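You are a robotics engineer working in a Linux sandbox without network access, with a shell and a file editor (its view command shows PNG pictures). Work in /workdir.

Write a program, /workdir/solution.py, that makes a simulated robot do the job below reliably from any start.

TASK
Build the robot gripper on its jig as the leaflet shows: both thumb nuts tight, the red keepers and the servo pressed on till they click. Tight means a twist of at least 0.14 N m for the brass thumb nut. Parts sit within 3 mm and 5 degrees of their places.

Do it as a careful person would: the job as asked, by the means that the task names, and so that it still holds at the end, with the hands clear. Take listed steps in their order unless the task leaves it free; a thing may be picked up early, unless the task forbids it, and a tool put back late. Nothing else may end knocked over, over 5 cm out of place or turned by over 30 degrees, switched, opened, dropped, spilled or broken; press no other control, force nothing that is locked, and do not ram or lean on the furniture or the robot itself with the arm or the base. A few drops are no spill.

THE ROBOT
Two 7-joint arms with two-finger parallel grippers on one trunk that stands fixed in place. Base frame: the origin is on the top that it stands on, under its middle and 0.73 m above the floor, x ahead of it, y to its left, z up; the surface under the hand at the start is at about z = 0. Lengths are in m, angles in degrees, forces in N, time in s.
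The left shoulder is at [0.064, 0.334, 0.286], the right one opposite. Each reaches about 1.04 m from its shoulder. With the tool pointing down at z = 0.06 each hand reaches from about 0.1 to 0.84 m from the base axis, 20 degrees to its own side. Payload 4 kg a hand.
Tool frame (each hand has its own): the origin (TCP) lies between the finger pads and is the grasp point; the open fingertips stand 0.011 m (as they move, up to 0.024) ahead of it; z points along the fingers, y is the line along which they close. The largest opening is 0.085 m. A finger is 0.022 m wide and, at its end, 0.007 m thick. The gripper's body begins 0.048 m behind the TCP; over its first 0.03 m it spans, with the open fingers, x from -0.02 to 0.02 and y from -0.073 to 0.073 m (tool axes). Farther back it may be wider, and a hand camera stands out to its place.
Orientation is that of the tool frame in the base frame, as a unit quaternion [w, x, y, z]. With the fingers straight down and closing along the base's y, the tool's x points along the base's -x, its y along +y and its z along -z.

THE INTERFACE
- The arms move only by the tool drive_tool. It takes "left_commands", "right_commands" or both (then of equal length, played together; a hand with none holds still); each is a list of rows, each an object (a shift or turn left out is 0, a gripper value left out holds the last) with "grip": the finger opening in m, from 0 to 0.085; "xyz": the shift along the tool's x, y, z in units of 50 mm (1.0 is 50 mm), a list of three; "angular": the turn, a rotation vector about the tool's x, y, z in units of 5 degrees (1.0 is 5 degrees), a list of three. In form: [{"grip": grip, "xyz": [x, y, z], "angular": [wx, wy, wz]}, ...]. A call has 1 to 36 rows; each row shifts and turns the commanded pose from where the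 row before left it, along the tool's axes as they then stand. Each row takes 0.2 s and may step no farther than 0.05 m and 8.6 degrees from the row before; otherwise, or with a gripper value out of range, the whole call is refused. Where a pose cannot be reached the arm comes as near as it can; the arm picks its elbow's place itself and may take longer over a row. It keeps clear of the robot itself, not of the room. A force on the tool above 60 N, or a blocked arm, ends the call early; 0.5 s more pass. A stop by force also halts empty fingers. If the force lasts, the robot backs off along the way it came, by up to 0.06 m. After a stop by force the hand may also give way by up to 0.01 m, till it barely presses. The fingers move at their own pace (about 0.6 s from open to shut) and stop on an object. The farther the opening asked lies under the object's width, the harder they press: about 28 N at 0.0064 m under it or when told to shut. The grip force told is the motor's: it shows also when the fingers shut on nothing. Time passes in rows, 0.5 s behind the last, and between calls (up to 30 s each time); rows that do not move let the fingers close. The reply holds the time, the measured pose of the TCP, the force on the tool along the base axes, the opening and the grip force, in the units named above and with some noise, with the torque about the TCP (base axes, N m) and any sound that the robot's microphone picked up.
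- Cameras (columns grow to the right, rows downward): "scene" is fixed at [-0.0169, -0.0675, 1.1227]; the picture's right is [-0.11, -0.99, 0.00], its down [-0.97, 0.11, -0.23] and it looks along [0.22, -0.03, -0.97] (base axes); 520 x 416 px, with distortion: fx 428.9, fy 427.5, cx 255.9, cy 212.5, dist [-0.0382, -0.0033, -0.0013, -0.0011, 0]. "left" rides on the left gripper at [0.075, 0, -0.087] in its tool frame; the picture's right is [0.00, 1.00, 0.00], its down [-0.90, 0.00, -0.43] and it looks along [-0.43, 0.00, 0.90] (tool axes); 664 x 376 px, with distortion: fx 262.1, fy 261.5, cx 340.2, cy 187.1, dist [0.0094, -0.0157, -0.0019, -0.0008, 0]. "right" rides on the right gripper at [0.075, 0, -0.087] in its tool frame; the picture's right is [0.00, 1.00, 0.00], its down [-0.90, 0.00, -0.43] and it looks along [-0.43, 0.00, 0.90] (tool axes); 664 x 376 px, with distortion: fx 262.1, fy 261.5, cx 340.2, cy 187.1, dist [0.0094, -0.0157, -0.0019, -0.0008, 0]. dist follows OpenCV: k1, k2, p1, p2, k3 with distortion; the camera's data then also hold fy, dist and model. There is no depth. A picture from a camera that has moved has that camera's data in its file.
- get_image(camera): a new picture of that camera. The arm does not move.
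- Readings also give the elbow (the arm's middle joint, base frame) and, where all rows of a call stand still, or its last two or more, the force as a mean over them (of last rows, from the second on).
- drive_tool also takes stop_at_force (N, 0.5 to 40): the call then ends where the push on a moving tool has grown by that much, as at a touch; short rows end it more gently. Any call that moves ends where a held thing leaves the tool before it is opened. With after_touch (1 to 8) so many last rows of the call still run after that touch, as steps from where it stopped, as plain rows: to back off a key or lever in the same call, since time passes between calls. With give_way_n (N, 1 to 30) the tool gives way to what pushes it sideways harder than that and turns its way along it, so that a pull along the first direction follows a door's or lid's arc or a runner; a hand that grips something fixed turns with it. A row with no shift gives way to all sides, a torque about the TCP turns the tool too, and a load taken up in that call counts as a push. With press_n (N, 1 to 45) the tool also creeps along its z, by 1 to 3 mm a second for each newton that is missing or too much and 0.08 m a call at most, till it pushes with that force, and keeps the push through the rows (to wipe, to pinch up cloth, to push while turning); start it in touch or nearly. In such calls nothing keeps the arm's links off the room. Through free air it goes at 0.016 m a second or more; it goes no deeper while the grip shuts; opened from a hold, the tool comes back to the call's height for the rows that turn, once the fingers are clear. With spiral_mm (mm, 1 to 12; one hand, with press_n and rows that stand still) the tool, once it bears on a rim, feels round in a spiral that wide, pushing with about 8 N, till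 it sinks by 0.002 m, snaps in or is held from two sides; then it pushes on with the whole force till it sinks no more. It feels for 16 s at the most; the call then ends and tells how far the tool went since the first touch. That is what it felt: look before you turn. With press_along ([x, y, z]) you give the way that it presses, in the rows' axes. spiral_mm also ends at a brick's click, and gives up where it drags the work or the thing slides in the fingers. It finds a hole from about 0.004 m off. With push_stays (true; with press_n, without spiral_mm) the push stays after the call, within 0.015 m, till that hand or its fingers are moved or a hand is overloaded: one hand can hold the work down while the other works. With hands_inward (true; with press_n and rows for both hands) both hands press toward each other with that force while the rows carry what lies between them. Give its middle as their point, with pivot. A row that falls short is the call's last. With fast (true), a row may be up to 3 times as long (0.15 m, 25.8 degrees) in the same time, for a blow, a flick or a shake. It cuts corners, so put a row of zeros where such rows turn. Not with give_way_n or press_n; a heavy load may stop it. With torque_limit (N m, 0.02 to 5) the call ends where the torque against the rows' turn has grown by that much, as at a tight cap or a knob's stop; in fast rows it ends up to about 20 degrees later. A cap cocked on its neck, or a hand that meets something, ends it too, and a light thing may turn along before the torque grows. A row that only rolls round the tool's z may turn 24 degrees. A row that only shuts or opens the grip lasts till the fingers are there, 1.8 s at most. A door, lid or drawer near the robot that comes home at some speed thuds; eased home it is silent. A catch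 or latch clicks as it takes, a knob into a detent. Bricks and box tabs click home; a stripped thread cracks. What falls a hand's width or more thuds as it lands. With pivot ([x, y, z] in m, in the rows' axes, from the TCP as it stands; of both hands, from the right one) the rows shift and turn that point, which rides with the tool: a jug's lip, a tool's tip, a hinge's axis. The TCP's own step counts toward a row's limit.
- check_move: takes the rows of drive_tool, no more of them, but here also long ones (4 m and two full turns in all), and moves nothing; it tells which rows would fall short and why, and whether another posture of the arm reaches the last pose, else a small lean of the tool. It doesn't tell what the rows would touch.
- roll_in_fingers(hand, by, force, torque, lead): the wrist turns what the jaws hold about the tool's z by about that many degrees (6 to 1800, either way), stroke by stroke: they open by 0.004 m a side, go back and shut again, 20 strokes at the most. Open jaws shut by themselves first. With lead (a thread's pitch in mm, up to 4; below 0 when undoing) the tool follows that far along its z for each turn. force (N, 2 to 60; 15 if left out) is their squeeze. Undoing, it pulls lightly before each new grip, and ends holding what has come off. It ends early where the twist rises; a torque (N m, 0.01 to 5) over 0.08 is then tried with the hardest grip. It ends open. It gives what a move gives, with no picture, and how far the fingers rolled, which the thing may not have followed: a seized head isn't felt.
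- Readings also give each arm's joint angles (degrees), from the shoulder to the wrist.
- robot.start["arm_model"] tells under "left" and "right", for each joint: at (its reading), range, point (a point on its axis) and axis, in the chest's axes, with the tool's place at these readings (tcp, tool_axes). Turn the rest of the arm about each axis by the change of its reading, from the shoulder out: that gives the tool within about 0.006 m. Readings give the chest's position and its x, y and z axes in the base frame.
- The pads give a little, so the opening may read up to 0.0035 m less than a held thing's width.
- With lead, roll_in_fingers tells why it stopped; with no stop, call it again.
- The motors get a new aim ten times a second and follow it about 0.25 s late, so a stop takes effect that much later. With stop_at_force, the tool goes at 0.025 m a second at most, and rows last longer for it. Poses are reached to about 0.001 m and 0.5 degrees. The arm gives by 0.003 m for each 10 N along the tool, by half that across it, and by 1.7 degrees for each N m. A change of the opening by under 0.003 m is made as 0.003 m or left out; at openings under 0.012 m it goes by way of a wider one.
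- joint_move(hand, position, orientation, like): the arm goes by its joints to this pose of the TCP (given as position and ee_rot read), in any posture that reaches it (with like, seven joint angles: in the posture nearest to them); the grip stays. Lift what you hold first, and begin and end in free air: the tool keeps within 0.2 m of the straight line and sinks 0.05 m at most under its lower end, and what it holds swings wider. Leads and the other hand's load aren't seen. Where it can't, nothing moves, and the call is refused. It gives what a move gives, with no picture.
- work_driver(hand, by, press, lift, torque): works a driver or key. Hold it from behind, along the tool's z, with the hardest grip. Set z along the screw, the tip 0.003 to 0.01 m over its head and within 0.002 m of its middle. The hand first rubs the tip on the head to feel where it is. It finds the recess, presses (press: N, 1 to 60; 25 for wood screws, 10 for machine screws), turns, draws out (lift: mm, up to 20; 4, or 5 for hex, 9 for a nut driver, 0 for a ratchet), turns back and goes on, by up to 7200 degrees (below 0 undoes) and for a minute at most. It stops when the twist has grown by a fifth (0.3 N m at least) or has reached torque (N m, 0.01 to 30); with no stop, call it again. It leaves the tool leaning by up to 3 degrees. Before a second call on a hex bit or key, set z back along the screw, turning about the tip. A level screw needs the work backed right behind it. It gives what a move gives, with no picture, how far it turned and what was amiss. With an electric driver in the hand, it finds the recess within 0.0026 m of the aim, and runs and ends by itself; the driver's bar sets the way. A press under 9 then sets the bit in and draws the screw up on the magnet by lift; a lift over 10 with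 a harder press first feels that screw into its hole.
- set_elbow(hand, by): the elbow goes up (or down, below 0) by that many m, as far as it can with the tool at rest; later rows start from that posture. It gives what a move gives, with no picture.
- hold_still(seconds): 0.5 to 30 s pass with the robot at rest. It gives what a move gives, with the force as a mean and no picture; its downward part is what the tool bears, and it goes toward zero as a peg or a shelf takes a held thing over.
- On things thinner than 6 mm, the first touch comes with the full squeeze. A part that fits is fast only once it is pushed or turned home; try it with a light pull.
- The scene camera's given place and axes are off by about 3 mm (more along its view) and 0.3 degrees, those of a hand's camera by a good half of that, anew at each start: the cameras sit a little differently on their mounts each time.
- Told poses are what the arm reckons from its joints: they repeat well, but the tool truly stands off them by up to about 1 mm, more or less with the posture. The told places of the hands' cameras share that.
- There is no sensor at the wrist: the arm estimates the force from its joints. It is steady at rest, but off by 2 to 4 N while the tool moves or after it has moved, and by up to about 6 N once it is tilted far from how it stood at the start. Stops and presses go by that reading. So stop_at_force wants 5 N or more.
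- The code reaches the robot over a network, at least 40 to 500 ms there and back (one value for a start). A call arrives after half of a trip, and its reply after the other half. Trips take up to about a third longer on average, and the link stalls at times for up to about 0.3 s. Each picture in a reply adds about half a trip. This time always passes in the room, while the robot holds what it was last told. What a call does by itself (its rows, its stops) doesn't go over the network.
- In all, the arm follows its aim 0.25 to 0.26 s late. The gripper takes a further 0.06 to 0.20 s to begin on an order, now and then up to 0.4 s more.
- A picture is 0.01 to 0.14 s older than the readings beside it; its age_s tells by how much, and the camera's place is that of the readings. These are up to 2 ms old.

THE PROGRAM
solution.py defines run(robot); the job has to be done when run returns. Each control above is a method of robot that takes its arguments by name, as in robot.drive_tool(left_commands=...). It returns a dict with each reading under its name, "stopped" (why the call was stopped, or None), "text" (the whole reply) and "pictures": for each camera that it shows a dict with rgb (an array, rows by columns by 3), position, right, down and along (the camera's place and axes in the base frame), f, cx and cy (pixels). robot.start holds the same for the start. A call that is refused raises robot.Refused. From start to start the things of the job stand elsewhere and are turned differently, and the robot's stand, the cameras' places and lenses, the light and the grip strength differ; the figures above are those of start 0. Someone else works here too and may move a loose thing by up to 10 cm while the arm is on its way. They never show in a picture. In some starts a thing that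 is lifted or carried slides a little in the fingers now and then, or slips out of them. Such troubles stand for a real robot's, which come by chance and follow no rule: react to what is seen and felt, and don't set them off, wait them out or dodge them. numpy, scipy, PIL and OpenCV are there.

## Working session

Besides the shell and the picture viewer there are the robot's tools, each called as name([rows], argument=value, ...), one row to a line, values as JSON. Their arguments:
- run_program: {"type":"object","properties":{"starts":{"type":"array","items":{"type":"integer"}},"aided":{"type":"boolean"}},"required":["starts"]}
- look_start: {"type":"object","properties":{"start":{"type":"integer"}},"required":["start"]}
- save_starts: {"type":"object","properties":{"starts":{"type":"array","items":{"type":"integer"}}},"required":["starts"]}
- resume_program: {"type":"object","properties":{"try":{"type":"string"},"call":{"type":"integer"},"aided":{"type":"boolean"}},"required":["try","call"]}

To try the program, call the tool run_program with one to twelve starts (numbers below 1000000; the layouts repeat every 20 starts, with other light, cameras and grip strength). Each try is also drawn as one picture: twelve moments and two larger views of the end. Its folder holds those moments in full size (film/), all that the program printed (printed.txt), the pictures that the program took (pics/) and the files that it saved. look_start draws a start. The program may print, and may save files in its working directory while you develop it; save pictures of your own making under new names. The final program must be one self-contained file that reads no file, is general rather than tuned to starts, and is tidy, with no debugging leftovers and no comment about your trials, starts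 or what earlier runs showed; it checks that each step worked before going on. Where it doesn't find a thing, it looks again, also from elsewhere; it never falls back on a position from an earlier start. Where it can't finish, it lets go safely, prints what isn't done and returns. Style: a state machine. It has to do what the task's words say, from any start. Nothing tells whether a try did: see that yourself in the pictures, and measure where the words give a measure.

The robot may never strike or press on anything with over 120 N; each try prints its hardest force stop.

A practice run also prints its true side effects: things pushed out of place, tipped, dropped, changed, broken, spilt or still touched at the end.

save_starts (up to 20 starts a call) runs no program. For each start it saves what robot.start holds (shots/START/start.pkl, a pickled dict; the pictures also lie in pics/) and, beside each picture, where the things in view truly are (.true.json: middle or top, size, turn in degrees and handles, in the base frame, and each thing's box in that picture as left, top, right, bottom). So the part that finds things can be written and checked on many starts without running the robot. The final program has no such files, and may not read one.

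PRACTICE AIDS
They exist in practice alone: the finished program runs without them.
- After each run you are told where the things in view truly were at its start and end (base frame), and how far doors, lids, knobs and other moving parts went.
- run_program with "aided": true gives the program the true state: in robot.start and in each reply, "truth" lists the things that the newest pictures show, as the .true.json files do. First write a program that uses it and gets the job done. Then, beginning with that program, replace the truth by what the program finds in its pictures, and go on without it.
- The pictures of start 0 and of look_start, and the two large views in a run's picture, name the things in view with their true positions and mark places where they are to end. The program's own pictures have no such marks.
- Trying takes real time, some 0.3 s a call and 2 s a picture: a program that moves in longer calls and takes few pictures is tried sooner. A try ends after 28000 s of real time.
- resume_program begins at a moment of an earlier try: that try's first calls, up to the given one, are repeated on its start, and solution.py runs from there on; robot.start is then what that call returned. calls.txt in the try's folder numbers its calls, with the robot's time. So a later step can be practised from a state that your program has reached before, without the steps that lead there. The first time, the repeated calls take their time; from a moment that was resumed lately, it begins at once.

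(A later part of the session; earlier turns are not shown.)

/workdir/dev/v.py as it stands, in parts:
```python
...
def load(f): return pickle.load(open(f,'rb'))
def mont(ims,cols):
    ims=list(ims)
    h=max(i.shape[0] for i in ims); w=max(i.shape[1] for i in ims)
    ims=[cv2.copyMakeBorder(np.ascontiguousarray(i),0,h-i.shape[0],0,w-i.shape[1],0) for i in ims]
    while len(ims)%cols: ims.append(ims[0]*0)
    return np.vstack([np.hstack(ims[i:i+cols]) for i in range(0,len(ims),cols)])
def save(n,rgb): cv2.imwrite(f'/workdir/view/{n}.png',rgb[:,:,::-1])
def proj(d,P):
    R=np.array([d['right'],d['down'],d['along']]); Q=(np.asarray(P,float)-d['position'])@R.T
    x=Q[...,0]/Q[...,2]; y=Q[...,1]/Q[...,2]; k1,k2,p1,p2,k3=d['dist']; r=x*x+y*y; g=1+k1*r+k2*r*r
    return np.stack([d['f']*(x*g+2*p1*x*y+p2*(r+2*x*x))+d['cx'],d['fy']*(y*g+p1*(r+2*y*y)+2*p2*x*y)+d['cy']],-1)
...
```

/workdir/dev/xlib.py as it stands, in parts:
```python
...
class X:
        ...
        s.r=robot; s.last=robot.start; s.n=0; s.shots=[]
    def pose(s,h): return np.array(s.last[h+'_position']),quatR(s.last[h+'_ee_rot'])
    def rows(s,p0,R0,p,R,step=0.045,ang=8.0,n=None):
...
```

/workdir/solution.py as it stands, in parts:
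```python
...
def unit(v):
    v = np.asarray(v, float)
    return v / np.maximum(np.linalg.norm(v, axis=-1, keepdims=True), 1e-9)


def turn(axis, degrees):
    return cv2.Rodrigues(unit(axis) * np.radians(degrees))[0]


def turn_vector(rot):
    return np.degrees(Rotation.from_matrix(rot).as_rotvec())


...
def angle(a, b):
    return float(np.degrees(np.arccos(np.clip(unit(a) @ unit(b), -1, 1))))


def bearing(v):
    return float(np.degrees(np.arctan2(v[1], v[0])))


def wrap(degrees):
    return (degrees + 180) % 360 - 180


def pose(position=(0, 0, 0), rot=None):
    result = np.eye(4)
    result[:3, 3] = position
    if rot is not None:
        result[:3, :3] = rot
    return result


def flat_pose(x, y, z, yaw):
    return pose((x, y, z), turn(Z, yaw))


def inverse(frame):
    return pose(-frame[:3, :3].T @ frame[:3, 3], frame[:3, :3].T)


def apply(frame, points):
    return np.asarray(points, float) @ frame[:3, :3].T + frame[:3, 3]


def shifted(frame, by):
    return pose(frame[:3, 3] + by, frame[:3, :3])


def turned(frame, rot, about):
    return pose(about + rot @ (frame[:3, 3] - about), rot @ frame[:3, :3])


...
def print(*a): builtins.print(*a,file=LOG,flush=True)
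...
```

View /workdir/view/a.png

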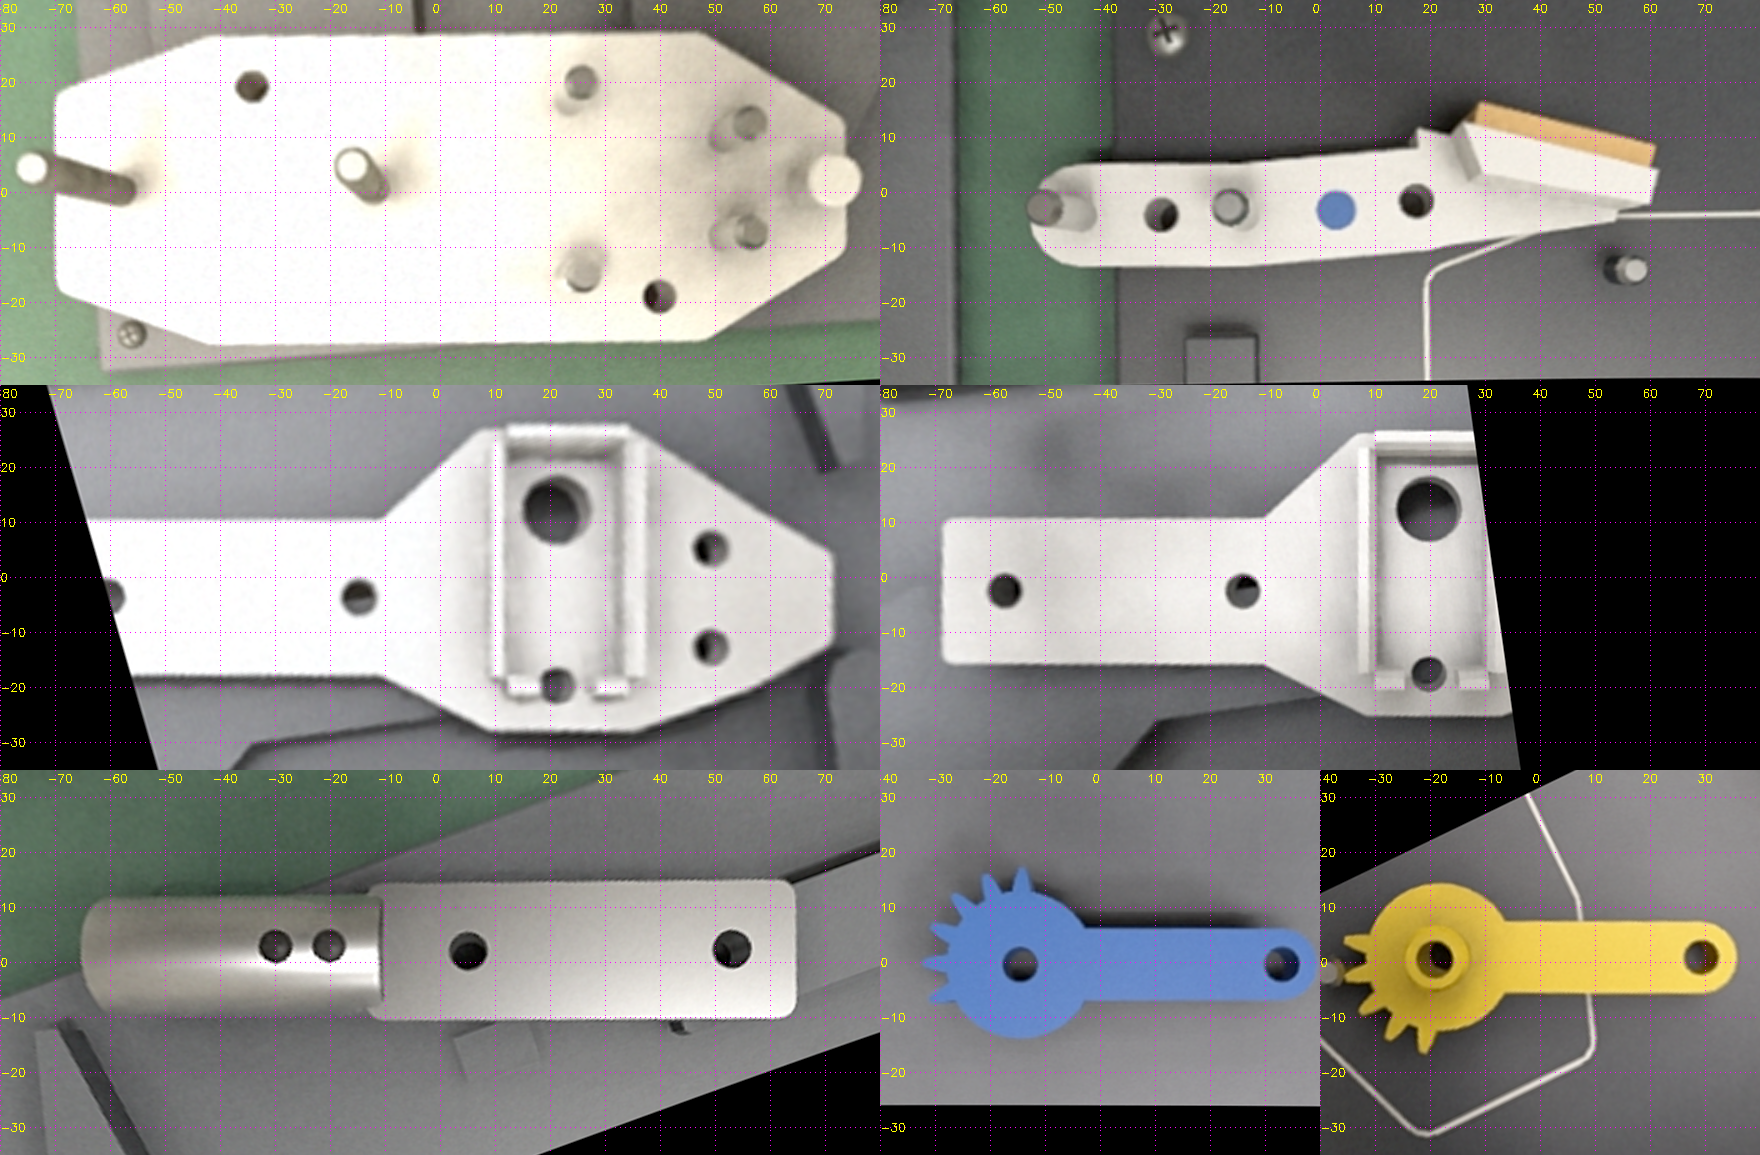

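View /workdir/view/b.png

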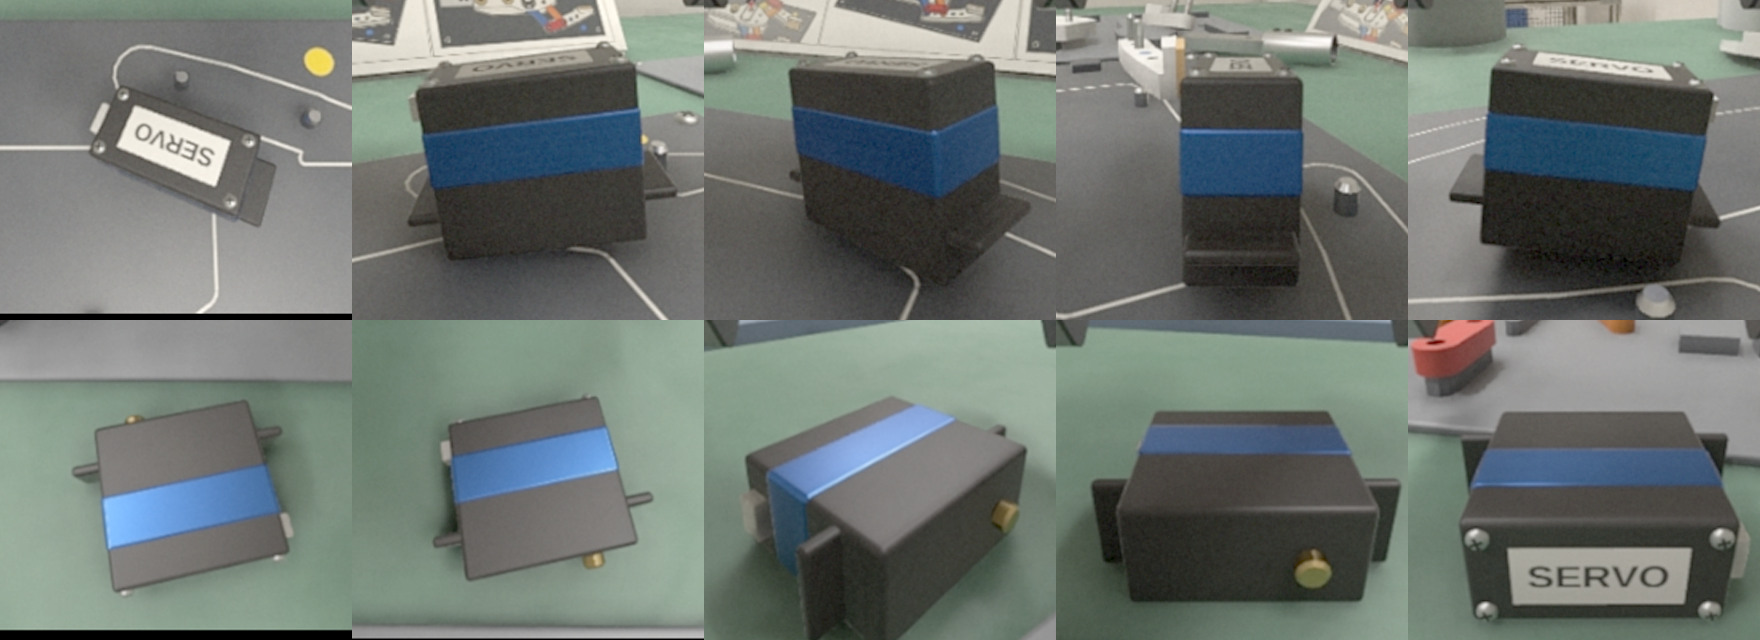

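```bash
cd /workdir
cat > src/b_shapes.py <<'E'


# ---------------------------------------------------------------- solid models

def arc(x, y, radius, first, last, count):
    angles = np.radians(np.linspace(first, last, count))
    return [(x + radius * np.cos(a), y + radius * np.sin(a)) for a in angles]


def circle(x, y, radius):
    count = 16 if radius < 5 else 32
    return arc(x, y, radius, 0, 360 - 360 / count, count)


def rectangle(x0, x1, y0, y1):
    return [(x0, y0), (x1, y0), (x1, y1), (x0, y1)]


def stadium(x0, x1, radius):
    return arc(x1, 0, radius, -90, 90, 11) + arc(x0, 0, radius, 90, 270, 11)


def mirrored(outline):
    return [(x, -y) for x, y in reversed(outline)]


def symmetric(half):
    return mirrored(half) + list(half)


def ray_span(origins, rays, low, high):
    """Where rays enter and leave a box, as distances from their origins."""
    rays = np.where(np.abs(rays) < 1e-9, 1e-9, rays)
    a, b = (low - origins) / rays, (high - origins) / rays
    return np.maximum(np.minimum(a, b).max(-1), 0), np.maximum(a, b).min(-1)


class Solid:
    """An outline drawn up from z0 to z1. Its top may be shrunk; with z0 == z1 it is paint."""
    CELLS = 4

    def __init__(self, outline, z0, z1, tint, holes=(), shrink=1.0, frame=None, line=False):
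        self.rings = [self.wound(outline, 1)] + [self.wound(hole, -1) for hole in holes]
        self.z0, self.z1, self.tint, self.shrink, self.line = z0, z1, tint, shrink, line
        self.frame = np.eye(4) if frame is None else frame
        self.middle = self.rings[0].mean(0)
        self.corner = self.rings[0].min(0) - 1
        size = np.ceil((self.rings[0].max(0) + 1 - self.corner) * self.CELLS).astype(int)
        self.mask = np.zeros(size[::-1], np.uint8)
        cells = [np.round((ring - self.corner) * self.CELLS).astype(np.int32) for ring in self.rings]
        cv2.fillPoly(self.mask, cells, 1)

    @staticmethod
    def wound(outline, sense):
        ring = np.array(outline, float)
        return ring if cv2.contourArea(ring.astype(np.float32), True) * sense > 0 else ring[::-1]

    def contains(self, points):
        local = apply(inverse(self.frame), points)
        inside = (local[:, 2] > self.z0) & (local[:, 2] < self.z1)
        local = local[inside]
        scale = 1 + (self.shrink - 1) * (local[:, 2:] - self.z0) / max(self.z1 - self.z0, 1e-9)
        inside[inside] = self.covers(self.middle + (local[:, :2] - self.middle) / scale)
        return inside

    def covers(self, xy):
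        cell = np.round((xy - self.corner) * self.CELLS).astype(int)
        cell = np.clip(cell, 0, np.array(self.mask.shape[::-1]) - 1)
        return self.mask[cell[:, 1], cell[:, 0]] > 0

    def walls(self, ring):
        low = np.column_stack([ring, np.full(len(ring), self.z0)])
        high = np.column_stack([self.middle + (ring - self.middle) * self.shrink,
                                np.full(len(ring), self.z1 + 1e-3)])
        return low, high, unit(np.cross(np.roll(low, -1, 0) - low, high - low))

    def edges(self):
        """Each edge as its two ends and the normals of the two faces that meet there."""
        found = []
        for ring in self.rings:
            low, high, side = self.walls(ring)
            for i in range(len(ring)):
                j = (i + 1) % len(ring)
                found.append((high[i], high[j], Z, side[i]))
                if self.z1 > self.z0:
                    found.append((low[j], low[i], -Z, side[i]))
                    if np.cross(side[i - 1], side[i])[2] > 0:
                        found.append((low[i], high[i], side[i - 1], side[i]))
        found = np.array(found) @ self.frame[:3, :3].T
        found[:, :2] += self.frame[:3, 3]
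        return found

    def surface(self, spacing):
        """Points spread evenly over the faces, with their normals."""
        first, last = self.rings[0].min(0), self.rings[0].max(0)
        grid = np.mgrid[first[0] + spacing / 2:last[0]:spacing, first[1] + spacing / 2:last[1]:spacing]
        grid = grid.reshape(2, -1).T
        grid = grid[self.covers(grid)]
        top = self.middle + (grid - self.middle) * self.shrink
        points = [np.insert(top, 2, self.z1, 1), np.insert(grid, 2, self.z0, 1)]
        normals = [np.tile(Z, (len(grid), 1)), np.tile(-Z, (len(grid), 1))]
        low, high, side = self.walls(self.rings[0])
        lengths = np.linalg.norm(np.roll(low, -1, 0) - low, axis=1)
        place = np.interp(np.arange(spacing / 2, lengths.sum(), spacing),
                          np.append(0, lengths.cumsum()), np.arange(len(low) + 1))
        i, share = place.astype(int) % len(low), (place % 1)[:, None]
        layers = max(1, round((self.z1 - self.z0) / spacing))
        for rise in (np.arange(layers) + 0.5) / layers:
            level = low + rise * (high - low)
            points.append(level[i] * (1 - share) + level[(i + 1) % len(low)] * share)
            normals.append(side[i])
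        return apply(self.frame, np.vstack(points)), np.vstack(normals) @ self.frame[:3, :3].T


class Shape:
    """A union of solids, sampled along its edges and over its faces."""

    def __init__(self, solids, cell=0.5, spacing=1.5):
        self.solids, self.cell, self.spacing = solids, cell, spacing
        self.edges = np.vstack([solid.edges() for solid in solids])
        self.corners = self.edges[:, 0]
        self.low, self.high = self.corners.min(0), self.corners.max(0)
        self.centre = (self.low + self.high) / 2
        self.radius = np.linalg.norm(self.corners - self.centre, axis=1).max()
        self.fill_voxels()
        self.sample_edges()
        self.sample_faces()

    def fill_voxels(self):
        self.origin = self.low - self.cell
        self.voxels = np.zeros(np.ceil((self.high - self.low) / self.cell).astype(int) + 3, bool)
        for solid in self.solids:
            ends = (solid.edges()[:, 0] - self.origin) / self.cell
            block = tuple(slice(int(a), int(b) + 1) for a, b in zip(ends.min(0), ends.max(0)))
            cells = np.mgrid[block]
            points = self.origin + (cells.reshape(3, -1).T + 0.5) * self.cell
            self.voxels[block] |= solid.contains(points).reshape(cells.shape[1:])

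    def sample_edges(self):
        owner = np.concatenate([[i] * len(solid.edges()) for i, solid in enumerate(self.solids)])
        spans = self.edges[:, 1] - self.edges[:, 0]
        lengths = np.linalg.norm(spans, axis=1)
        counts = np.ceil(lengths / self.spacing).astype(int)
        edge = np.repeat(np.arange(len(counts)), counts)
        share = np.concatenate([(np.arange(n) + 0.5) / max(n, 1) for n in counts])
        points = self.edges[edge, 0] + share[:, None] * spans[edge]
        first, second = self.edges[edge, 2], self.edges[edge, 3]
        paint = np.array([solid.z0 == solid.z1 for solid in self.solids])[owner[edge]]
        buried = self.contains(points + 0.4 * unit(first + second))
        flush = self.contains(points + 0.4 * second - 0.2 * first)
        joint = self.contains(points + 0.2 * first - 0.5 * second) & (np.sum(first * second, 1) < 0.3)
        keep = np.flatnonzero(paint | ~(buried | flush | joint))
        keep = np.random.default_rng(0).permutation(keep)
        self.edge, self.share = edge[keep], share[keep]
        self.points, self.first, self.second = points[keep], first[keep], second[keep]
        self.steps = spans[self.edge] / counts[self.edge, None]
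        self.paint = paint[keep]
        self.sharp = np.sum(self.first * self.second, 1) < 0.8
        self.line = np.array([solid.line for solid in self.solids])[owner[self.edge]]
        self.tint = np.array([TINTS.index(solid.tint) for solid in self.solids])[owner[self.edge]]

    def sample_faces(self):
        faces = [(*solid.surface(self.spacing), solid.tint) for solid in self.solids if solid.z1 > solid.z0]
        points, normals = np.vstack([face[0] for face in faces]), np.vstack([face[1] for face in faces])
        tints = np.concatenate([[TINTS.index(tint)] * len(spots) for spots, _, tint in faces]).astype(int)
        for solid in self.solids:
            if solid.z1 == solid.z0 and not solid.line:
                tints[solid.covers(points[:, :2]) & (np.abs(points[:, 2] - solid.z1) < 0.01)] = \
                    TINTS.index(solid.tint)
        keep = np.random.default_rng(0).permutation(np.flatnonzero(~self.contains(points + 0.3 * normals)))
        self.face_points, self.face_normals, self.face_tint = points[keep], normals[keep], tints[keep]
        self.cloud = np.vstack([self.face_points, self.points[self.sharp & ~self.paint]])

    def contains(self, points):
        return np.any([solid.contains(points) for solid in self.solids], axis=0)

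    def hides(self, points, eye):
        """Which points this shape hides from the eye (all in the shape's own frame)."""
        rays = unit(eye - points)
        enter, leave = ray_span(points, rays, self.low, self.high)
        hidden = enter < leave
        if hidden.any():
            way = enter[hidden, None] + (leave - enter)[hidden, None] * np.linspace(0.04, 1, 24)
            probes = points[hidden, None] + way[..., None] * rays[hidden, None]
            cells = ((probes - self.origin) / self.cell).astype(int)
            hidden[hidden] = self.voxels[cells[..., 0], cells[..., 1], cells[..., 2]].any(1)
        return hidden
E
cat > src/d_vision.py <<'E'


# ---------------------------------------------------------------- pictures

def ramp(value, zero, one):
    return np.clip((value - zero) / (one - zero), 0, 1)


def camera_pose(picture):
    axes = np.column_stack([picture["right"], picture["down"], picture["along"]])
    return pose(1000 * np.asarray(picture["position"]), Rotation.from_matrix(axes).as_matrix())


class View:
    """A picture from a hand camera, with the maps that models are matched against."""

    def __init__(self, picture, hand):
        self.hand, self.tool, self.boxes = hand, hand.tool, gripper_boxes(hand.opening)[:FINGER_BOXES]
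        self.told = camera_pose(picture)
        self.focal = np.array([picture["f"], picture.get("fy", picture["f"])])
        self.middle = np.array([picture["cx"], picture["cy"]])
        self.distortion = np.asarray(picture.get("dist", np.zeros(5)), float)
        self.rgb = np.asarray(picture["rgb"], np.float32)
        self.size = np.array(self.rgb.shape[1::-1])
        smooth = cv2.GaussianBlur(self.rgb, (0, 0), 0.6)
        self.slope_x = cv2.Scharr(smooth, -1, 1, 0) / 32
        self.slope_y = cv2.Scharr(smooth, -1, 0, 1) / 32
        self.grey = smooth.mean(2)
        self.grain = float(np.median(np.linalg.norm(self.slope_x, axis=2)))
        self.tints = self.classify(smooth)

    @property
    def eye(self):
        return self.told @ self.hand.camera_error

    @staticmethod
    def classify(rgb):
        """How well each pixel suits each of TINTS; the green table gives the level of the light."""
        hue, saturation, value = cv2.split(cv2.cvtColor(rgb / 255, cv2.COLOR_RGB2HSV))

        def band(middle, half, least):
            return (ramp(np.abs(wrap(hue - middle)), half + 5, half)
                    * ramp(saturation, least - 0.1, least) * ramp(value * saturation, 0.03, 0.07))

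        green = band(140, 40, 0.18)
        level = value / (np.median(value[green > 0.5]) if (green > 0.5).mean() > 0.01 else np.median(value))
        plain = ramp(saturation, 0.3, 0.22) * (1 - green)
        maps = {"green": green, "red": band(0, 13, 0.35), "orange": band(27, 10, 0.45),
                "yellow": band(53, 9, 0.45), "brass": band(42, 11, 0.3), "blue": band(215, 20, 0.38),
                "white": plain * np.maximum(ramp(level, 1.1, 1.4), ramp(value, 0.75, 0.85)),
                "black": ramp(level, 0.7, 0.45) * (1 - green), "grey": plain}
        return np.array([maps[tint] for tint in TINTS], np.float32)

    def project(self, points):
        local = apply(inverse(self.eye), points)
        depth = np.maximum(local[..., 2], 1)
        x, y = np.clip(local[..., 0] / depth, -1.6, 1.6), np.clip(local[..., 1] / depth, -1, 1)
        k1, k2, p1, p2, k3 = self.distortion
        r = x * x + y * y
        gain = 1 + r * (k1 + r * (k2 + r * k3))
        bent = np.stack([x * gain + 2 * p1 * x * y + p2 * (r + 2 * x * x),
                         y * gain + 2 * p2 * x * y + p1 * (r + 2 * y * y)], -1)
        return bent * self.focal + self.middle

    def on_level(self, pixels, height):
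        """Where the rays through these pixels meet a level plane."""
        flat = (np.asarray(pixels, float).reshape(-1, 1, 2) - self.middle) / self.focal
        flat = cv2.undistortPoints(flat, np.eye(3), self.distortion)[:, 0]
        eye = self.eye
        rays = np.insert(flat, 2, 1, 1) @ eye[:3, :3].T
        return eye[:3, 3] + rays * (height - eye[2, 3]) / np.minimum(rays[:, 2:], -1e-3)

    def shows(self, points, others=(), border=3):
        """Which points lie in the picture with neither the gripper nor other bodies before them."""
        pixels, eye = self.project(points), self.eye[:3, 3]
        seen = np.all((pixels > border) & (pixels < self.size - 1 - border), axis=1)
        to_tool = inverse(self.tool)
        local = apply(to_tool, points)[:, None]
        enter, leave = ray_span(local, unit(apply(to_tool, eye) - local), self.boxes[:, 0], self.boxes[:, 1])
        seen &= ~(leave > enter).any(1)
        for body in others:
            back = inverse(body.pose)
            seen[seen] = ~body.shape.hides(apply(back, points[seen]), apply(back, eye))
        return seen

    def tint_at(self, tint, pixels):
        cell = np.clip(np.round(pixels).astype(int), 0, self.size - 1)
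        return self.tints[tint, cell[..., 1], cell[..., 0]]


class Outline:
    """The edge samples of a shape that one view shows, with their places in the picture."""

    def __init__(self, shape, frame, view, others=(), most=400):
        eye = apply(inverse(frame), view.eye[:3, 3])
        rays = unit(eye - shape.points)
        first, second = np.einsum("ij,ij->i", shape.first, rays), np.einsum("ij,ij->i", shape.second, rays)
        second[shape.paint] = -1
        contour = (first > 0) != (second > 0)
        chosen = np.flatnonzero(contour | (shape.sharp & (first > 0.08) & (second > 0.08)))
        thinning = max(1.0, len(chosen) / most)
        chosen = chosen[:most]
        lifted = shape.points[chosen] + 1.4 * shape.cell * unit(shape.first[chosen] + shape.second[chosen])
        free = ~shape.hides(lifted, eye)
        seen = view.shows(apply(frame, lifted[free]), others)
        self.view, self.in_sight = view, seen.mean() if len(seen) else 0.0
        self.index = chosen = chosen[free][seen]
        self.points = apply(frame, shape.points[chosen])
        self.pixels = view.project(self.points)
        along = view.project(self.points + shape.steps[chosen] @ frame[:3, :3].T) - self.pixels
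        self.length = np.linalg.norm(along, axis=1) * thinning
        self.outward = unit(along)[:, ::-1] * [-1, 1] * np.where(first[chosen] > 0, 1, -1)[:, None]
        self.contour, self.line, self.tint = contour[chosen], shape.line[chosen], shape.tint[chosen]

    def match(self, reach):
        """For each sample, the offset to the likeliest edge across it and how clear that edge is."""
        view, step = self.view, 0.5 if reach < 5 else 1.0
        offsets = np.arange(-np.ceil(reach) - step, np.ceil(reach) + 1.5 * step, step)
        across = self.outward[:, None].astype(np.float32)
        probes = (self.pixels[:, None] + offsets[:, None] * across).astype(np.float32)

        def read(image, shift=0.0):
            return cv2.remap(image, probes + shift * across, None, cv2.INTER_CUBIC,
                             borderMode=cv2.BORDER_REPLICATE)

        gx, gy, grey = read(view.slope_x), read(view.slope_y), read(view.grey)
        slope = np.linalg.norm(gx * across[..., :1] + gy * across[..., 1:], axis=2)
        skew = np.linalg.norm(gx * across[..., 1:] - gy * across[..., :1], axis=2)
        if self.line.any():
            width = max(1.5, 1.2 * view.focal[0] / np.linalg.norm(self.points.mean(0) - view.eye[:3, 3]))
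            ridge = (read(view.grey, width / 3) + read(view.grey, -width / 3) + grey) / 3 \
                - (read(view.grey, width) + read(view.grey, -width)) / 2
            slope[self.line] = ridge[self.line]
        strength = np.maximum(slope - skew - 1.5 * view.grain, 0) / (grey + 40)
        clarity = strength / (strength + 0.025)
        inner = view.tint_at(self.tint[:, None], probes - 1.5 * across)
        outer = view.tint_at(self.tint[:, None], probes + 2.0 * across)
        likely = np.where(self.contour[:, None], (0.5 + 0.5 * inner) * (1 - 0.4 * outer),
                          0.5 + 0.25 * (inner + outer))
        likely = np.where(self.line[:, None], 1, likely) * strength / (strength + 0.06)
        peak = (slope[:, 1:-1] >= slope[:, :-2]) & (slope[:, 1:-1] > slope[:, 2:])
        merit = peak * (likely * np.exp(-1.2 * (offsets / reach) ** 2))[:, 1:-1]
        rows, best = np.arange(len(merit)), merit.argmax(1) + 1
        before, top, after = slope[rows, best - 1], slope[rows, best], slope[rows, best + 1]
        fine = np.clip((after - before) / np.maximum(2 * (2 * top - before - after), 1e-6), -0.5, 0.5)
        return offsets[best] + step * fine, clarity[rows, best] * (merit.max(1) > 0)

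    def jacobian(self, about):
        """Pixels moved outward for a shift (mm) and a turn (degrees) of the body about a point."""
        eye = self.view.eye
        local = apply(inverse(eye), self.points)
        gain = self.outward * self.view.focal / local[:, 2:]
        push = np.insert(gain, 2, -np.sum(gain * local[:, :2], 1) / local[:, 2], 1) @ eye[:3, :3].T
        return np.hstack([push, np.radians(np.cross(self.points - about, push))])


class Fit:
    """The pose of a shape refined on the edges in some views, and how well it explains them.

    `slack` tells how far the first guess may be off: mm along, then degrees about, the given axes.
    """

    def __init__(self, shape, guess, views, others=(), slack=(20, 20, 20, 30, 30, 30), axes=None,
                 reaches=(7, 5, 3, 2, 1.5), most=400):
        self.shape, self.pose, self.views, self.others = shape, guess, views, others
        axes = np.kron(np.eye(2), np.eye(3) if axes is None else axes)
        prior = axes @ np.diag(1 / np.square(slack, dtype=float)) @ axes.T
        for reach in reaches:
            self.improve(guess, prior, reach, most)
        self.judge(most)

    def outlines(self, most):
        outlines = [Outline(self.shape, self.pose, view, self.others, most) for view in self.views]
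        return [outline for outline in outlines if len(outline.points) > 5]

    def improve(self, guess, prior, reach, most):
        self.certainty = prior
        outlines = self.outlines(most)
        if not outlines:
            return
        centre = apply(self.pose, self.shape.centre)
        offset, clarity = np.hstack([outline.match(reach) for outline in outlines])
        jacobian = np.vstack([outline.jacobian(centre) for outline in outlines])
        weight = clarity ** 2 * np.concatenate([outline.length for outline in outlines]) / reach ** 2
        drift = np.append(centre - apply(guess, self.shape.centre),
                          turn_vector(self.pose[:3, :3] @ guess[:3, :3].T))
        change = np.zeros(6)
        for width in reach * np.array([1, 0.6, 0.4, 0.3, 0.3]):
            robust = weight / (1 + ((offset - jacobian @ change) / width) ** 2) ** 2
            self.certainty = jacobian.T @ (robust[:, None] * jacobian) + prior
            change = np.linalg.solve(self.certainty, jacobian.T @ (robust * offset) - prior @ drift)
        self.pose = shifted(turned(self.pose, turn(change[3:], np.linalg.norm(change[3:])), centre), change[:3])

    def judge(self, most):
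        """Sets the share of the edges that are found, and of the faces that have the right colour."""
        found, expected, self.in_sight = 0.0, 1e-9, 0.0
        suited, area = 0.0, 1e-9
        shape = self.shape
        for outline in self.outlines(most):
            view = outline.view
            offset, clarity = outline.match(2)
            weight = outline.length * np.where(outline.contour, 1, 0.4)
            found += np.sum(weight * clarity * np.exp(-(offset / 1.2) ** 2))
            expected += weight.sum()
            self.in_sight = max(self.in_sight, outline.in_sight)
            pixels, tints, sizes = visible_faces(shape, self.pose, view, self.others, most)
            suited += sizes @ view.tint_at(tints, pixels)
            area += sizes.sum()
        self.edges, self.colour = found / expected, suited / area
        self.score = self.edges * (0.4 + 0.6 * self.colour)


def visible_faces(shape, frame, view, others, most):
    """Pixels on the faces that a view shows, with their tints and the area that each stands for."""
    eye = apply(inverse(frame), view.eye[:3, 3])
    points, normals, tints = shape.face_points[:most], shape.face_normals[:most], shape.face_tint[:most]
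    facing = np.einsum("ij,ij->i", normals, unit(eye - points))
    shaded = (tints == TINTS.index("white")) & (normals @ frame[2, :3] < 0.5)
    chosen = np.flatnonzero((facing > 0.1) & ~shaded)
    lifted = points[chosen] + 1.4 * shape.cell * normals[chosen]
    chosen = chosen[~shape.hides(lifted, eye) & view.shows(apply(frame, lifted), others)]
    area = shape.spacing ** 2 * len(shape.face_points) / len(points)
    return view.project(apply(frame, points[chosen])), tints[chosen], facing[chosen] * area
E
cat > src/c0_gripper.py <<'E'


# ---------------------------------------------------------------- the robot's hand

TINTS = ("green", "red", "orange", "yellow", "brass", "blue", "white", "black", "grey")
CAMERA_PLACE = np.array([75.0, 0.0, -87.0])
WIDEST = 85.0
FINGER_BOXES = 9


def fingertip(opening):
    """How far the fingertips stand ahead of the TCP: they swing on links as the jaws close."""
    return float(np.sqrt(57.5 ** 2 - (opening / 2 - 5.5) ** 2) - 33)


def gripper_boxes(opening, closing_to=None):
    """The hand as boxes in the tool frame; with `closing_to`, the fingers sweep to that opening."""
    outer = opening / 2
    inner = outer if closing_to is None else closing_to / 2
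    tip = fingertip(2 * inner)
    finger = [((-11, inner, tip - 7), (11, outer + 7, tip)),
              ((-11.5, inner, tip - 38), (11.5, outer + 12.5, tip - 6)),
              ((-15, inner - 3, tip - 56), (15, outer + 32, tip - 36)),
              ((-20, inner - 5, -98), (20, 63 + outer / 4, tip - 50))]
    boxes = []
    for low, high in finger:
        boxes += [(low, high), ((low[0], -high[1], low[2]), (high[0], -low[1], high[2]))]
    boxes += [((-20, -40, -98), (20, 40, -48)), ((-40, -40, -330), (40, 40, -98)),
              ((38, -16, -125), (101, 16, -79)), ((-58, -18, -119), (-28, 18, -79)),
              ((30, -48, -166), (82, 48, -139))]
    return np.array(boxes, float)
E
cat > dev/build.py <<'E'
import glob
def source(): return ''.join(open(f).read() for f in sorted(glob.glob('/workdir/src/*.py')))
if __name__=='__main__':
    import sys
    s=source()
    for f in sys.argv[1:]: s+='\n'+open(f).read()
    open('/workdir/solution.py','w').write(s)
E
cat > dev/env.py <<'E'
import os
os.environ['OPENBLAS_NUM_THREADS']='1'
import sys; sys.path.insert(0,'/workdir/dev')
import build,time,json
_s=build.source(); open('/tmp/sol_src.py','w').write(_s)
exec(compile(_s,'/tmp/sol_src.py','exec'))
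from v import load,mont,save,glob,pickle
np.set_printoptions(suppress=True,precision=2,linewidth=160)
class FakeHand:
    def __init__(s,side='left'): s.camera_error=np.eye(4); s.side=side
def mkview(f,hands):
    d=load(f); side=d.get('side')
    if side is None:
        side=min(('left','right'),key=lambda h:np.linalg.norm(np.array(d['last'][h+'_position'])-d['position']))
        w,x,y,z=d['last'][side+'_ee_rot']; d['tool']=pose(1000*np.array(d['last'][side+'_position']),Rotation.from_quat([x,y,z,w]).as_matrix())
    h=hands.setdefault(side,FakeHand(side)); h.tool=d['tool']; h.opening=1000*d['last'][side+'_opening']
    v=View(d,h); v.name=os.path.basename(f)[:-4]; v.truth=d.get('truth'); v.d=d
    return v
def overlay(view,items,z=2,size=None,gam=.8,others=(),centre=None):
    "items: (shape,pose)"
    os_=[Outline(s,T,view,others,1500) for s,T in items]
    px=np.vstack([o.pixels for o in os_]) if os_ else np.zeros((0,2))
    if size is None: c=view.size/2; size=view.size*z
    else: c=(px.min(0)+px.max(0))/2 if len(px) else view.size/2
    if centre is not None: c=centre
    if z is None: z=min(6,.85*min(np.array(size)/(np.ptp(px,axis=0)+4))) if len(px) else 1
    M=np.array([[z,0,-z*c[0]+size[0]/2],[0,z,-z*c[1]+size[1]/2]])
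    a=cv2.warpAffine(view.rgb,M,(int(size[0]),int(size[1])),flags=cv2.INTER_CUBIC); a=(255*(np.clip(a,0,255)/255)**gam).astype('uint8')
    for p in px@M[:,:2].T+M[:,2]:
        x,y=np.round(p-.5).astype(int)
        if x>=0 and y>=0: a[y:y+(2 if z>1.2 else 1),x:x+(2 if z>1.2 else 1)]=(255,0,255)
    cv2.putText(a,getattr(view,'name',''),(3,12),0,.45,(255,255,0),1)
    return a
E
cat > dev/shapefit.py <<'E'
from env import *
from types import SimpleNamespace as NS
def pin(x,y,r,z0,z1,tint,ch,tr): return [Solid(circle(x,y,r),z0,z1-ch,tint),Solid(circle(x,y,r),z1-ch,z1,tint,shrink=tr/r)]
def jig(p):
    fo=arc(p.ax,p.ay,p.ar,104.5,284.5,11)+[(p.f1x,p.f1y),(p.f2x,p.f2y),(p.ex,p.f3y),(p.ex,p.iy),(p.f4x,p.iy),(p.f5x,p.f5y),(p.f6x,p.f6y)]
    S=[Solid(rectangle(-p.L,p.L,-p.W,p.W),-8,0,'grey'),Solid(symmetric([(p.x0,p.y0),(p.x1,p.y1),(p.x2,p.y1),(p.x3,p.y3)]),0,0,'grey',line=True),
       Solid(fo,0,0,'grey',line=True),Solid(mirrored(fo),0,0,'grey',line=True),Solid(circle(p.dx,-p.dy,p.dr),0,0,'blue'),Solid(circle(p.dx,p.dy,p.dr),0,0,'yellow'),
       Solid(rectangle(p.bx0,p.bx1,-p.by,p.by),0,p.bh,'grey')]
    for x,y in [(p.p1x,p.p1y),(p.p2x,p.p2y),(p.q1x,p.q1y),(p.q1x,-p.q1y),(p.q2x,p.q2y),(p.q2x,-p.q2y)]: S+=pin(x,y,p.r,0,p.h,'grey',p.ch,p.tr)
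    return S
JIG0=dict(ax=40.5,ay=-56,ar=10.6,f1x=70,f1y=-59.3,f2x=100,f2y=-49,ex=134.3,f3y=-35,iy=-24.5,f4x=93,f5x=94,f5y=-28.3,f6x=66,f6y=-38,L=144.5,W=77.3,x0=-83.5,y0=18.3,x1=-55.5,y1=29.6,x2=37.5,x3=64,y3=12.7,dx=104.5,dy=60.3,dr=5.5,bx0=-131.5,bx1=-117.5,by=7.5,bh=5,p1x=-45.7,p1y=19,p2x=28.3,p2y=-20,q1x=54,q1y=52.3,q2x=97.7,q2y=38.8,r=2.6,h=8,ch=1.5,tr=1.6)
def palm(p):
    S=[Solid(symmetric([(-p.L,p.y0),(p.x1,p.W),(p.x2,p.W),(p.L,p.y3)]),0,p.t,'white',holes=[circle(p.h1x,p.h1y,p.hr),circle(p.h2x,p.h2y,p.hr)])]
    for x in (p.s1,p.s2): S+=pin(x,0,p.sr,p.t,p.sh,'grey',p.sch,p.str)
    for x,y,h in [(p.gx,p.gy,p.h2),(p.gx,-p.gy,p.h),(p.lx,p.ly,p.h),(p.lx,-p.ly,p.h)]: S+=pin(x,y,p.r,p.t,h,'grey',p.ch,p.tr)
    return S+[Solid(circle(p.px,0,p.pr),p.t,p.ph,'white')]
PALM0=dict(L=72,y0=17.5,x1=-44,W=28,x2=46,y3=12,t=12,h1x=-36,h1y=19,h2x=38,h2y=-19.7,hr=3,s1=-60,s2=-14,sr=2.6,sh=42,sch=.8,str=2,gx=22,gy=15.7,lx=50,ly=9,r=2.6,h=28,h2=28,ch=1.5,tr=1.7,px=66,pr=4,ph=21.5)
def cover(p):
    S=[Solid([(-p.L,-p.w),(p.x1,-p.w),(p.x2,p.ya),(p.x3,p.ya),(p.L,-p.y4),(p.L,p.y4),(p.x3,p.yb),(p.x2,p.yb),(p.x1,p.w),(-p.L,p.w)],0,p.t,'white',
        holes=[circle(p.s1,0,p.sr),circle(p.s2,0,p.sr),circle(p.gx,p.gy,p.br),circle(p.gx,-p.gy,p.hr),circle(p.lx,p.ly,p.hr),circle(p.lx,-p.ly,p.hr)])]
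    a,b=p.gx-p.pw,p.gx+p.pw
    for r in [(a-p.wt,a,p.p0,p.p1),(b,b+p.wt,p.p0,p.p1),(a,b,p.p1,p.p1+p.wt),(a,p.gx-p.sl,p.p0-p.wt,p.p0),(p.gx+p.sl,b,p.p0-p.wt,p.p0)]: S.append(Solid(rectangle(*r),p.t,p.H,'white'))
    return S
COVER0=dict(L=72,w=14,x1=-10,x2=9,x3=36,ya=-24,yb=30.3,y4=8,t=10,s1=-60,s2=-14,sr=3.1,gx=22,gy=15.7,br=6,hr=3.1,lx=50,ly=9,pw=10.3,wt=2.5,p0=-14.6,p1=26,sl=4.5,H=16)
def finger(p,m=lambda o:o,tint='blue'):
    F=lambda o:[tuple(turn(Z,p.pa)[:2,:2]@q) for q in o]
    out=arc(0,0,p.R,90,270,11)+[(p.o1x,-p.R),(p.o2x,p.o2y)]+F([(p.u1,p.v0),(p.u1,p.v2),(p.u00,p.v2)])+[(p.i2x,p.i2y),(p.i1x,p.R)]
    S=[Solid(m(out),0,p.t,'white',holes=[m(circle(p.h1x,p.h1y,p.hr)),m(circle(p.h2x,p.h2y,p.hr))]),Solid(m(circle(p.dx,p.dy,p.dr)),p.t,p.t,tint),
       Solid(m(F(rectangle(p.u0,p.u1,p.v1,p.v2))),p.t,p.H,'white'),Solid(m(F(rectangle(p.w0,p.w1,p.v2,p.v3))),p.z0,p.z1,'orange')]
    for x in (0,p.px): S+=pin(x,0,p.r,p.t,p.h,'grey',p.ch,p.tr)
    return S
FIN0=dict(R=9.1,o1x=30,o2x=62,o2y=-6.5,pa=-14.5,u1=92.5,v0=22.5,v2=30,u00=54.5,i2x=60,i2y=12,i1x=29,t=12,h1x=14,h1y=0,h2x=60,h2y=2.5,hr=3,dx=45.5,dy=.8,dr=3.5,u0=62,v1=24,H=22,w0=63,w1=92,v3=33.5,z0=1,z1=21,px=29,r=2.6,h=29,ch=1.5,tr=1.7)
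def stub(p):
    bar=[q for x,y,a in [(p.x1-2.5,p.w-2.5,0),(p.x0+2.5,p.w-2.5,90),(p.x0+2.5,2.5-p.w,180),(p.x1-2.5,2.5-p.w,270)] for q in arc(x,y,2.5,a,a+90,4)]
    S=[Solid(bar,0,p.t,'grey',holes=[circle(-60,0,p.hr),circle(p.s2,0,p.hr)]),Solid(circle(0,0,p.R),p.e0,p.e1,'grey',frame=pose((0,0,p.cz),turn(Y,90)))]
    for x in (p.k1,p.k2): S.append(Solid(circle(x,0,p.kr),p.cz+p.R-.5,p.kh,'black'))
    return S
STUB0=dict(x1=-3,x0=-77,w=12,t=9.5,hr=3.1,s2=-14,R=10.3,e0=-125,e1=-75,cz=4.75,k1=-83,k2=-92,kr=2.7,kh=16)
def gear(p,n,tint,hub):
    a=np.degrees(np.arcsin(p.w/p.R)); out=arc(p.L,0,p.w,-90,90,11); pol=lambda r,d:(r*np.cos(np.radians(d)),r*np.sin(np.radians(d)))
    out+=arc(0,0,p.R,a,p.a0-p.bw,14)[:-1]
    for i in range(n):
        c=p.a0+p.pitch*i; out+=[pol(p.R,c-p.bw),pol(p.T,c-p.tw),pol(p.T,c+p.tw),pol(p.R,c+p.bw)]
    out+=arc(0,0,p.R,c+p.bw,360-a,14)[1:]
    S=[Solid(out,0,p.t,tint,holes=[circle(0,0,p.hr),circle(p.L,0,p.hr)])]
    if hub: S.append(Solid(circle(0,0,p.br),p.t,p.bh,tint,holes=[circle(0,0,p.bhr)]))
    return S
BG0=dict(w=6.5,R=13.4,L=48,a0=89,pitch=22.5,bw=7,tw=2,T=17.6,t=9,hr=3.05)
YG0=dict(BG0,a0=170,br=5.5,bh=16,bhr=3.05)
def bar(p,tint): return [Solid(stadium(-p.a,p.a,p.R),0,p.t,tint,holes=[circle(-p.b,0,p.hr),circle(p.b,0,p.hr)])]
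def nut(p): return [Solid(circle(0,0,p.R),0,p.t,'brass',holes=[circle(0,0,p.hr)])]
def servo(p):
    b=rectangle(-p.L,p.L,-p.W,p.W)
    return [Solid(b,0,p.b0,'black'),Solid(rectangle(-p.L-.01,p.L+.01,-p.W-.01,p.W+.01),p.b0,p.b1,'blue'),Solid(b,p.b1,p.H,'black'),Solid(rectangle(-p.lx,p.lx,-p.ly,p.ly),p.H,p.H,'white'),
      Solid(rectangle(-p.tl,p.tl,-p.tw,p.tw),p.t0,p.t1,'black'),Solid(circle(p.sx,0,p.sr),p.sz,0,'brass'),Solid(rectangle(p.cx,-p.L,-p.cw,p.cw),p.c0,p.c1,'grey')]
SERVO0=dict(L=20,W=10,b0=17,b1=28,H=36,lx=13.5,ly=7,tl=26.5,tw=9.5,t0=8,t1=10.5,sx=10,sr=2.6,sz=-3.5,cx=-22.5,cw=3.5,c0=28,c1=33)
def refine(name,make,p0,sets,fixed=(),rounds=(5,3,2,1.5,1.5),prior=1.5,slack=(1.0,1.0,1.0,.5,.5,.5),show=8,gam=.8):
    "sets: (views, guess). per-view pose free within slack of the set's pose"
    p=dict(p0); keys=[k for k in p if k not in fixed]; big=name in('jig',) or 'tray' in name
    mk=lambda p:Shape(make(NS(**p)),*( (1,2.0) if big else (.5,1.0)))
    sh=mk(p); items=[]
    for views,g in sets:
        f=Fit(sh,g,views,reaches=(14,10,7,5,4),most=1500); print(name,'set pose',f.pose[:3,3],round(bearing(f.pose[:3,0]),1),round(angle(f.pose[:3,2],Z),1))
        items+=[[v,f.pose,f.pose] for v in views]
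    for reach in rounds:
        sh=mk(p); E0=sh.edges; dP=[]
        for k in keys:
            E=np.vstack([s.edges() for s in make(NS(**{**p,k:p[k]+.01}))]); d=(E-E0)/.01 if E.shape==E0.shape else E0*0
            dP.append(d[sh.edge,0]*(1-sh.share[:,None])+d[sh.edge,1]*sh.share[:,None])
        dP=np.stack(dP,-1); H=np.eye(len(keys))/prior**2; g=-np.array([p[k]-p0[k] for k in keys])/prior**2; sc=[]
        for it in items:
            v=it[0]; f=Fit(sh,it[1],[v],slack=(3,3,3,1,1,1),reaches=(reach+2,reach),most=2500); it[1]=f.pose; sc.append(f.edges)
            o=Outline(sh,f.pose,v,(),4000)
            if len(o.points)<20: continue
            r,c=o.match(reach); J=o.jacobian(apply(f.pose,sh.centre)); Js=np.einsum('ni,nik->nk',J[:,:3]@f.pose[:3,:3],dP[o.index])
            w=c**2*o.length/(1+(r/(reach*.45))**2)**2
            A=J.T@(w[:,None]*J)+np.diag(1/np.square([3,3,3,1,1,1.])); B=J.T@(w[:,None]*Js); Ai=np.linalg.inv(A)
            H+=Js.T@(w[:,None]*Js)-B.T@Ai@B; g+=Js.T@(w*r)-B.T@Ai@(J.T@(w*r))
        d=np.linalg.solve(H,g)
        for k,x in zip(keys,d): p[k]+=x
    sd=np.sqrt(np.diag(np.linalg.inv(H)))
    print(name,'edges',np.round(sc,2)); print('  ',','.join(f'{k}={p[k]:.2f}'+('?' if s>.25 else '') for k,s in zip(keys,sd)))
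    sh=mk(p); idx=np.linspace(0,len(items)-1,min(show,len(items))).astype(int)
    return p,sh,items,[overlay(items[i][0],[(sh,items[i][1])],None,(440,300),gam) for i in idx]
def V(pat,skip=()):
    h={}; return [mkview(f,h) for f in sorted(glob.glob('/workdir/runs/'+pat+'.pkl')) if not any(f.endswith(s+'.pkl') for s in skip)]
E
cat > dev/sf1.py <<'E'
from shapefit import *
ims=[]
t=time.time()
r=refine('jig',jig,JIG0,[(V('008_start7/jig*'),flat_pose(319,0,8,-90))],fixed=('L',),show=4); ims+=r[3]
pickle.dump((r[0],[(i[0].told,i[1],i[0].name) for i in r[2]]),open('/tmp/jig.pkl','wb'))
ims+=refine('palm',palm,PALM0,[(V('008_start14/palm*'),flat_pose(311,159,12,-4))],fixed=('L',),show=4)[3]
ims+=refine('cover',cover,COVER0,[(V('008_start7/cover*'),flat_pose(362,312,12,82))],fixed=('L',),show=4)[3]
ims+=refine('bfin',finger,FIN0,[(V('008_start5/bfin*'),flat_pose(350.5,195.5,8,-91))],fixed=('px',),show=4)[3]
save('a',mont(ims,4)); print(time.time()-t)
E
cd dev; python3 sf1.py
```

```text
Traceback (most recent call last):
  File "/workdir/dev/sf1.py", line 4, in <module>
    r=refine('jig',jig,JIG0,[(V('008_start7/jig*'),flat_pose(319,0,8,-90))],fixed=('L',),show=4); ims+=r[3]
  File "/workdir/dev/shapefit.py", line 63, in refine
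    f=Fit(sh,g,views,reaches=(14,10,7,5,4),most=1500); print(name,'set pose',f.pose[:3,3],round(bearing(f.pose[:3,0]),1),round(angle(f.pose[:3,2],Z),1))
  File "/tmp/sol_src.py", line 476, in __init__
    self.improve(guess, prior, reach, most)
    ~~~~~~~~~~~~^^^^^^^^^^^^^^^^^^^^^^^^^^^
  File "/tmp/sol_src.py", line 489, in improve
    offset, clarity = np.hstack([outline.match(reach) for outline in outlines])
                                 ~~~~~~~~~~~~~^^^^^^^
  File "/tmp/sol_src.py", line 438, in match
    ridge = (read(view.grey, width / 3) + read(view.grey, -width / 3) + grey) / 3 \
             ~~~~^^^^^^^^^^^^^^^^^^^^^^
  File "/tmp/sol_src.py", line 430, in read
    return cv2.remap(image, probes + shift * across, None, cv2.INTER_CUBIC,
           ~~~~~~~~~^^^^^^^^^^^^^^^^^^^^^^^^^^^^^^^^^^^^^^^^^^^^^^^^^^^^^^^
cv2.error: OpenCV(4.12.0) /io/opencv/modules/imgproc/src/imgwarp.cpp:1821: error: (-215:Assertion failed) ((map1.type() == CV_32FC2 || map1.type() == CV_16SC2) && map2.empty()) || (map1.type() == CV_32FC1 && map2.type() == CV_32FC1) in function 'remap'
```

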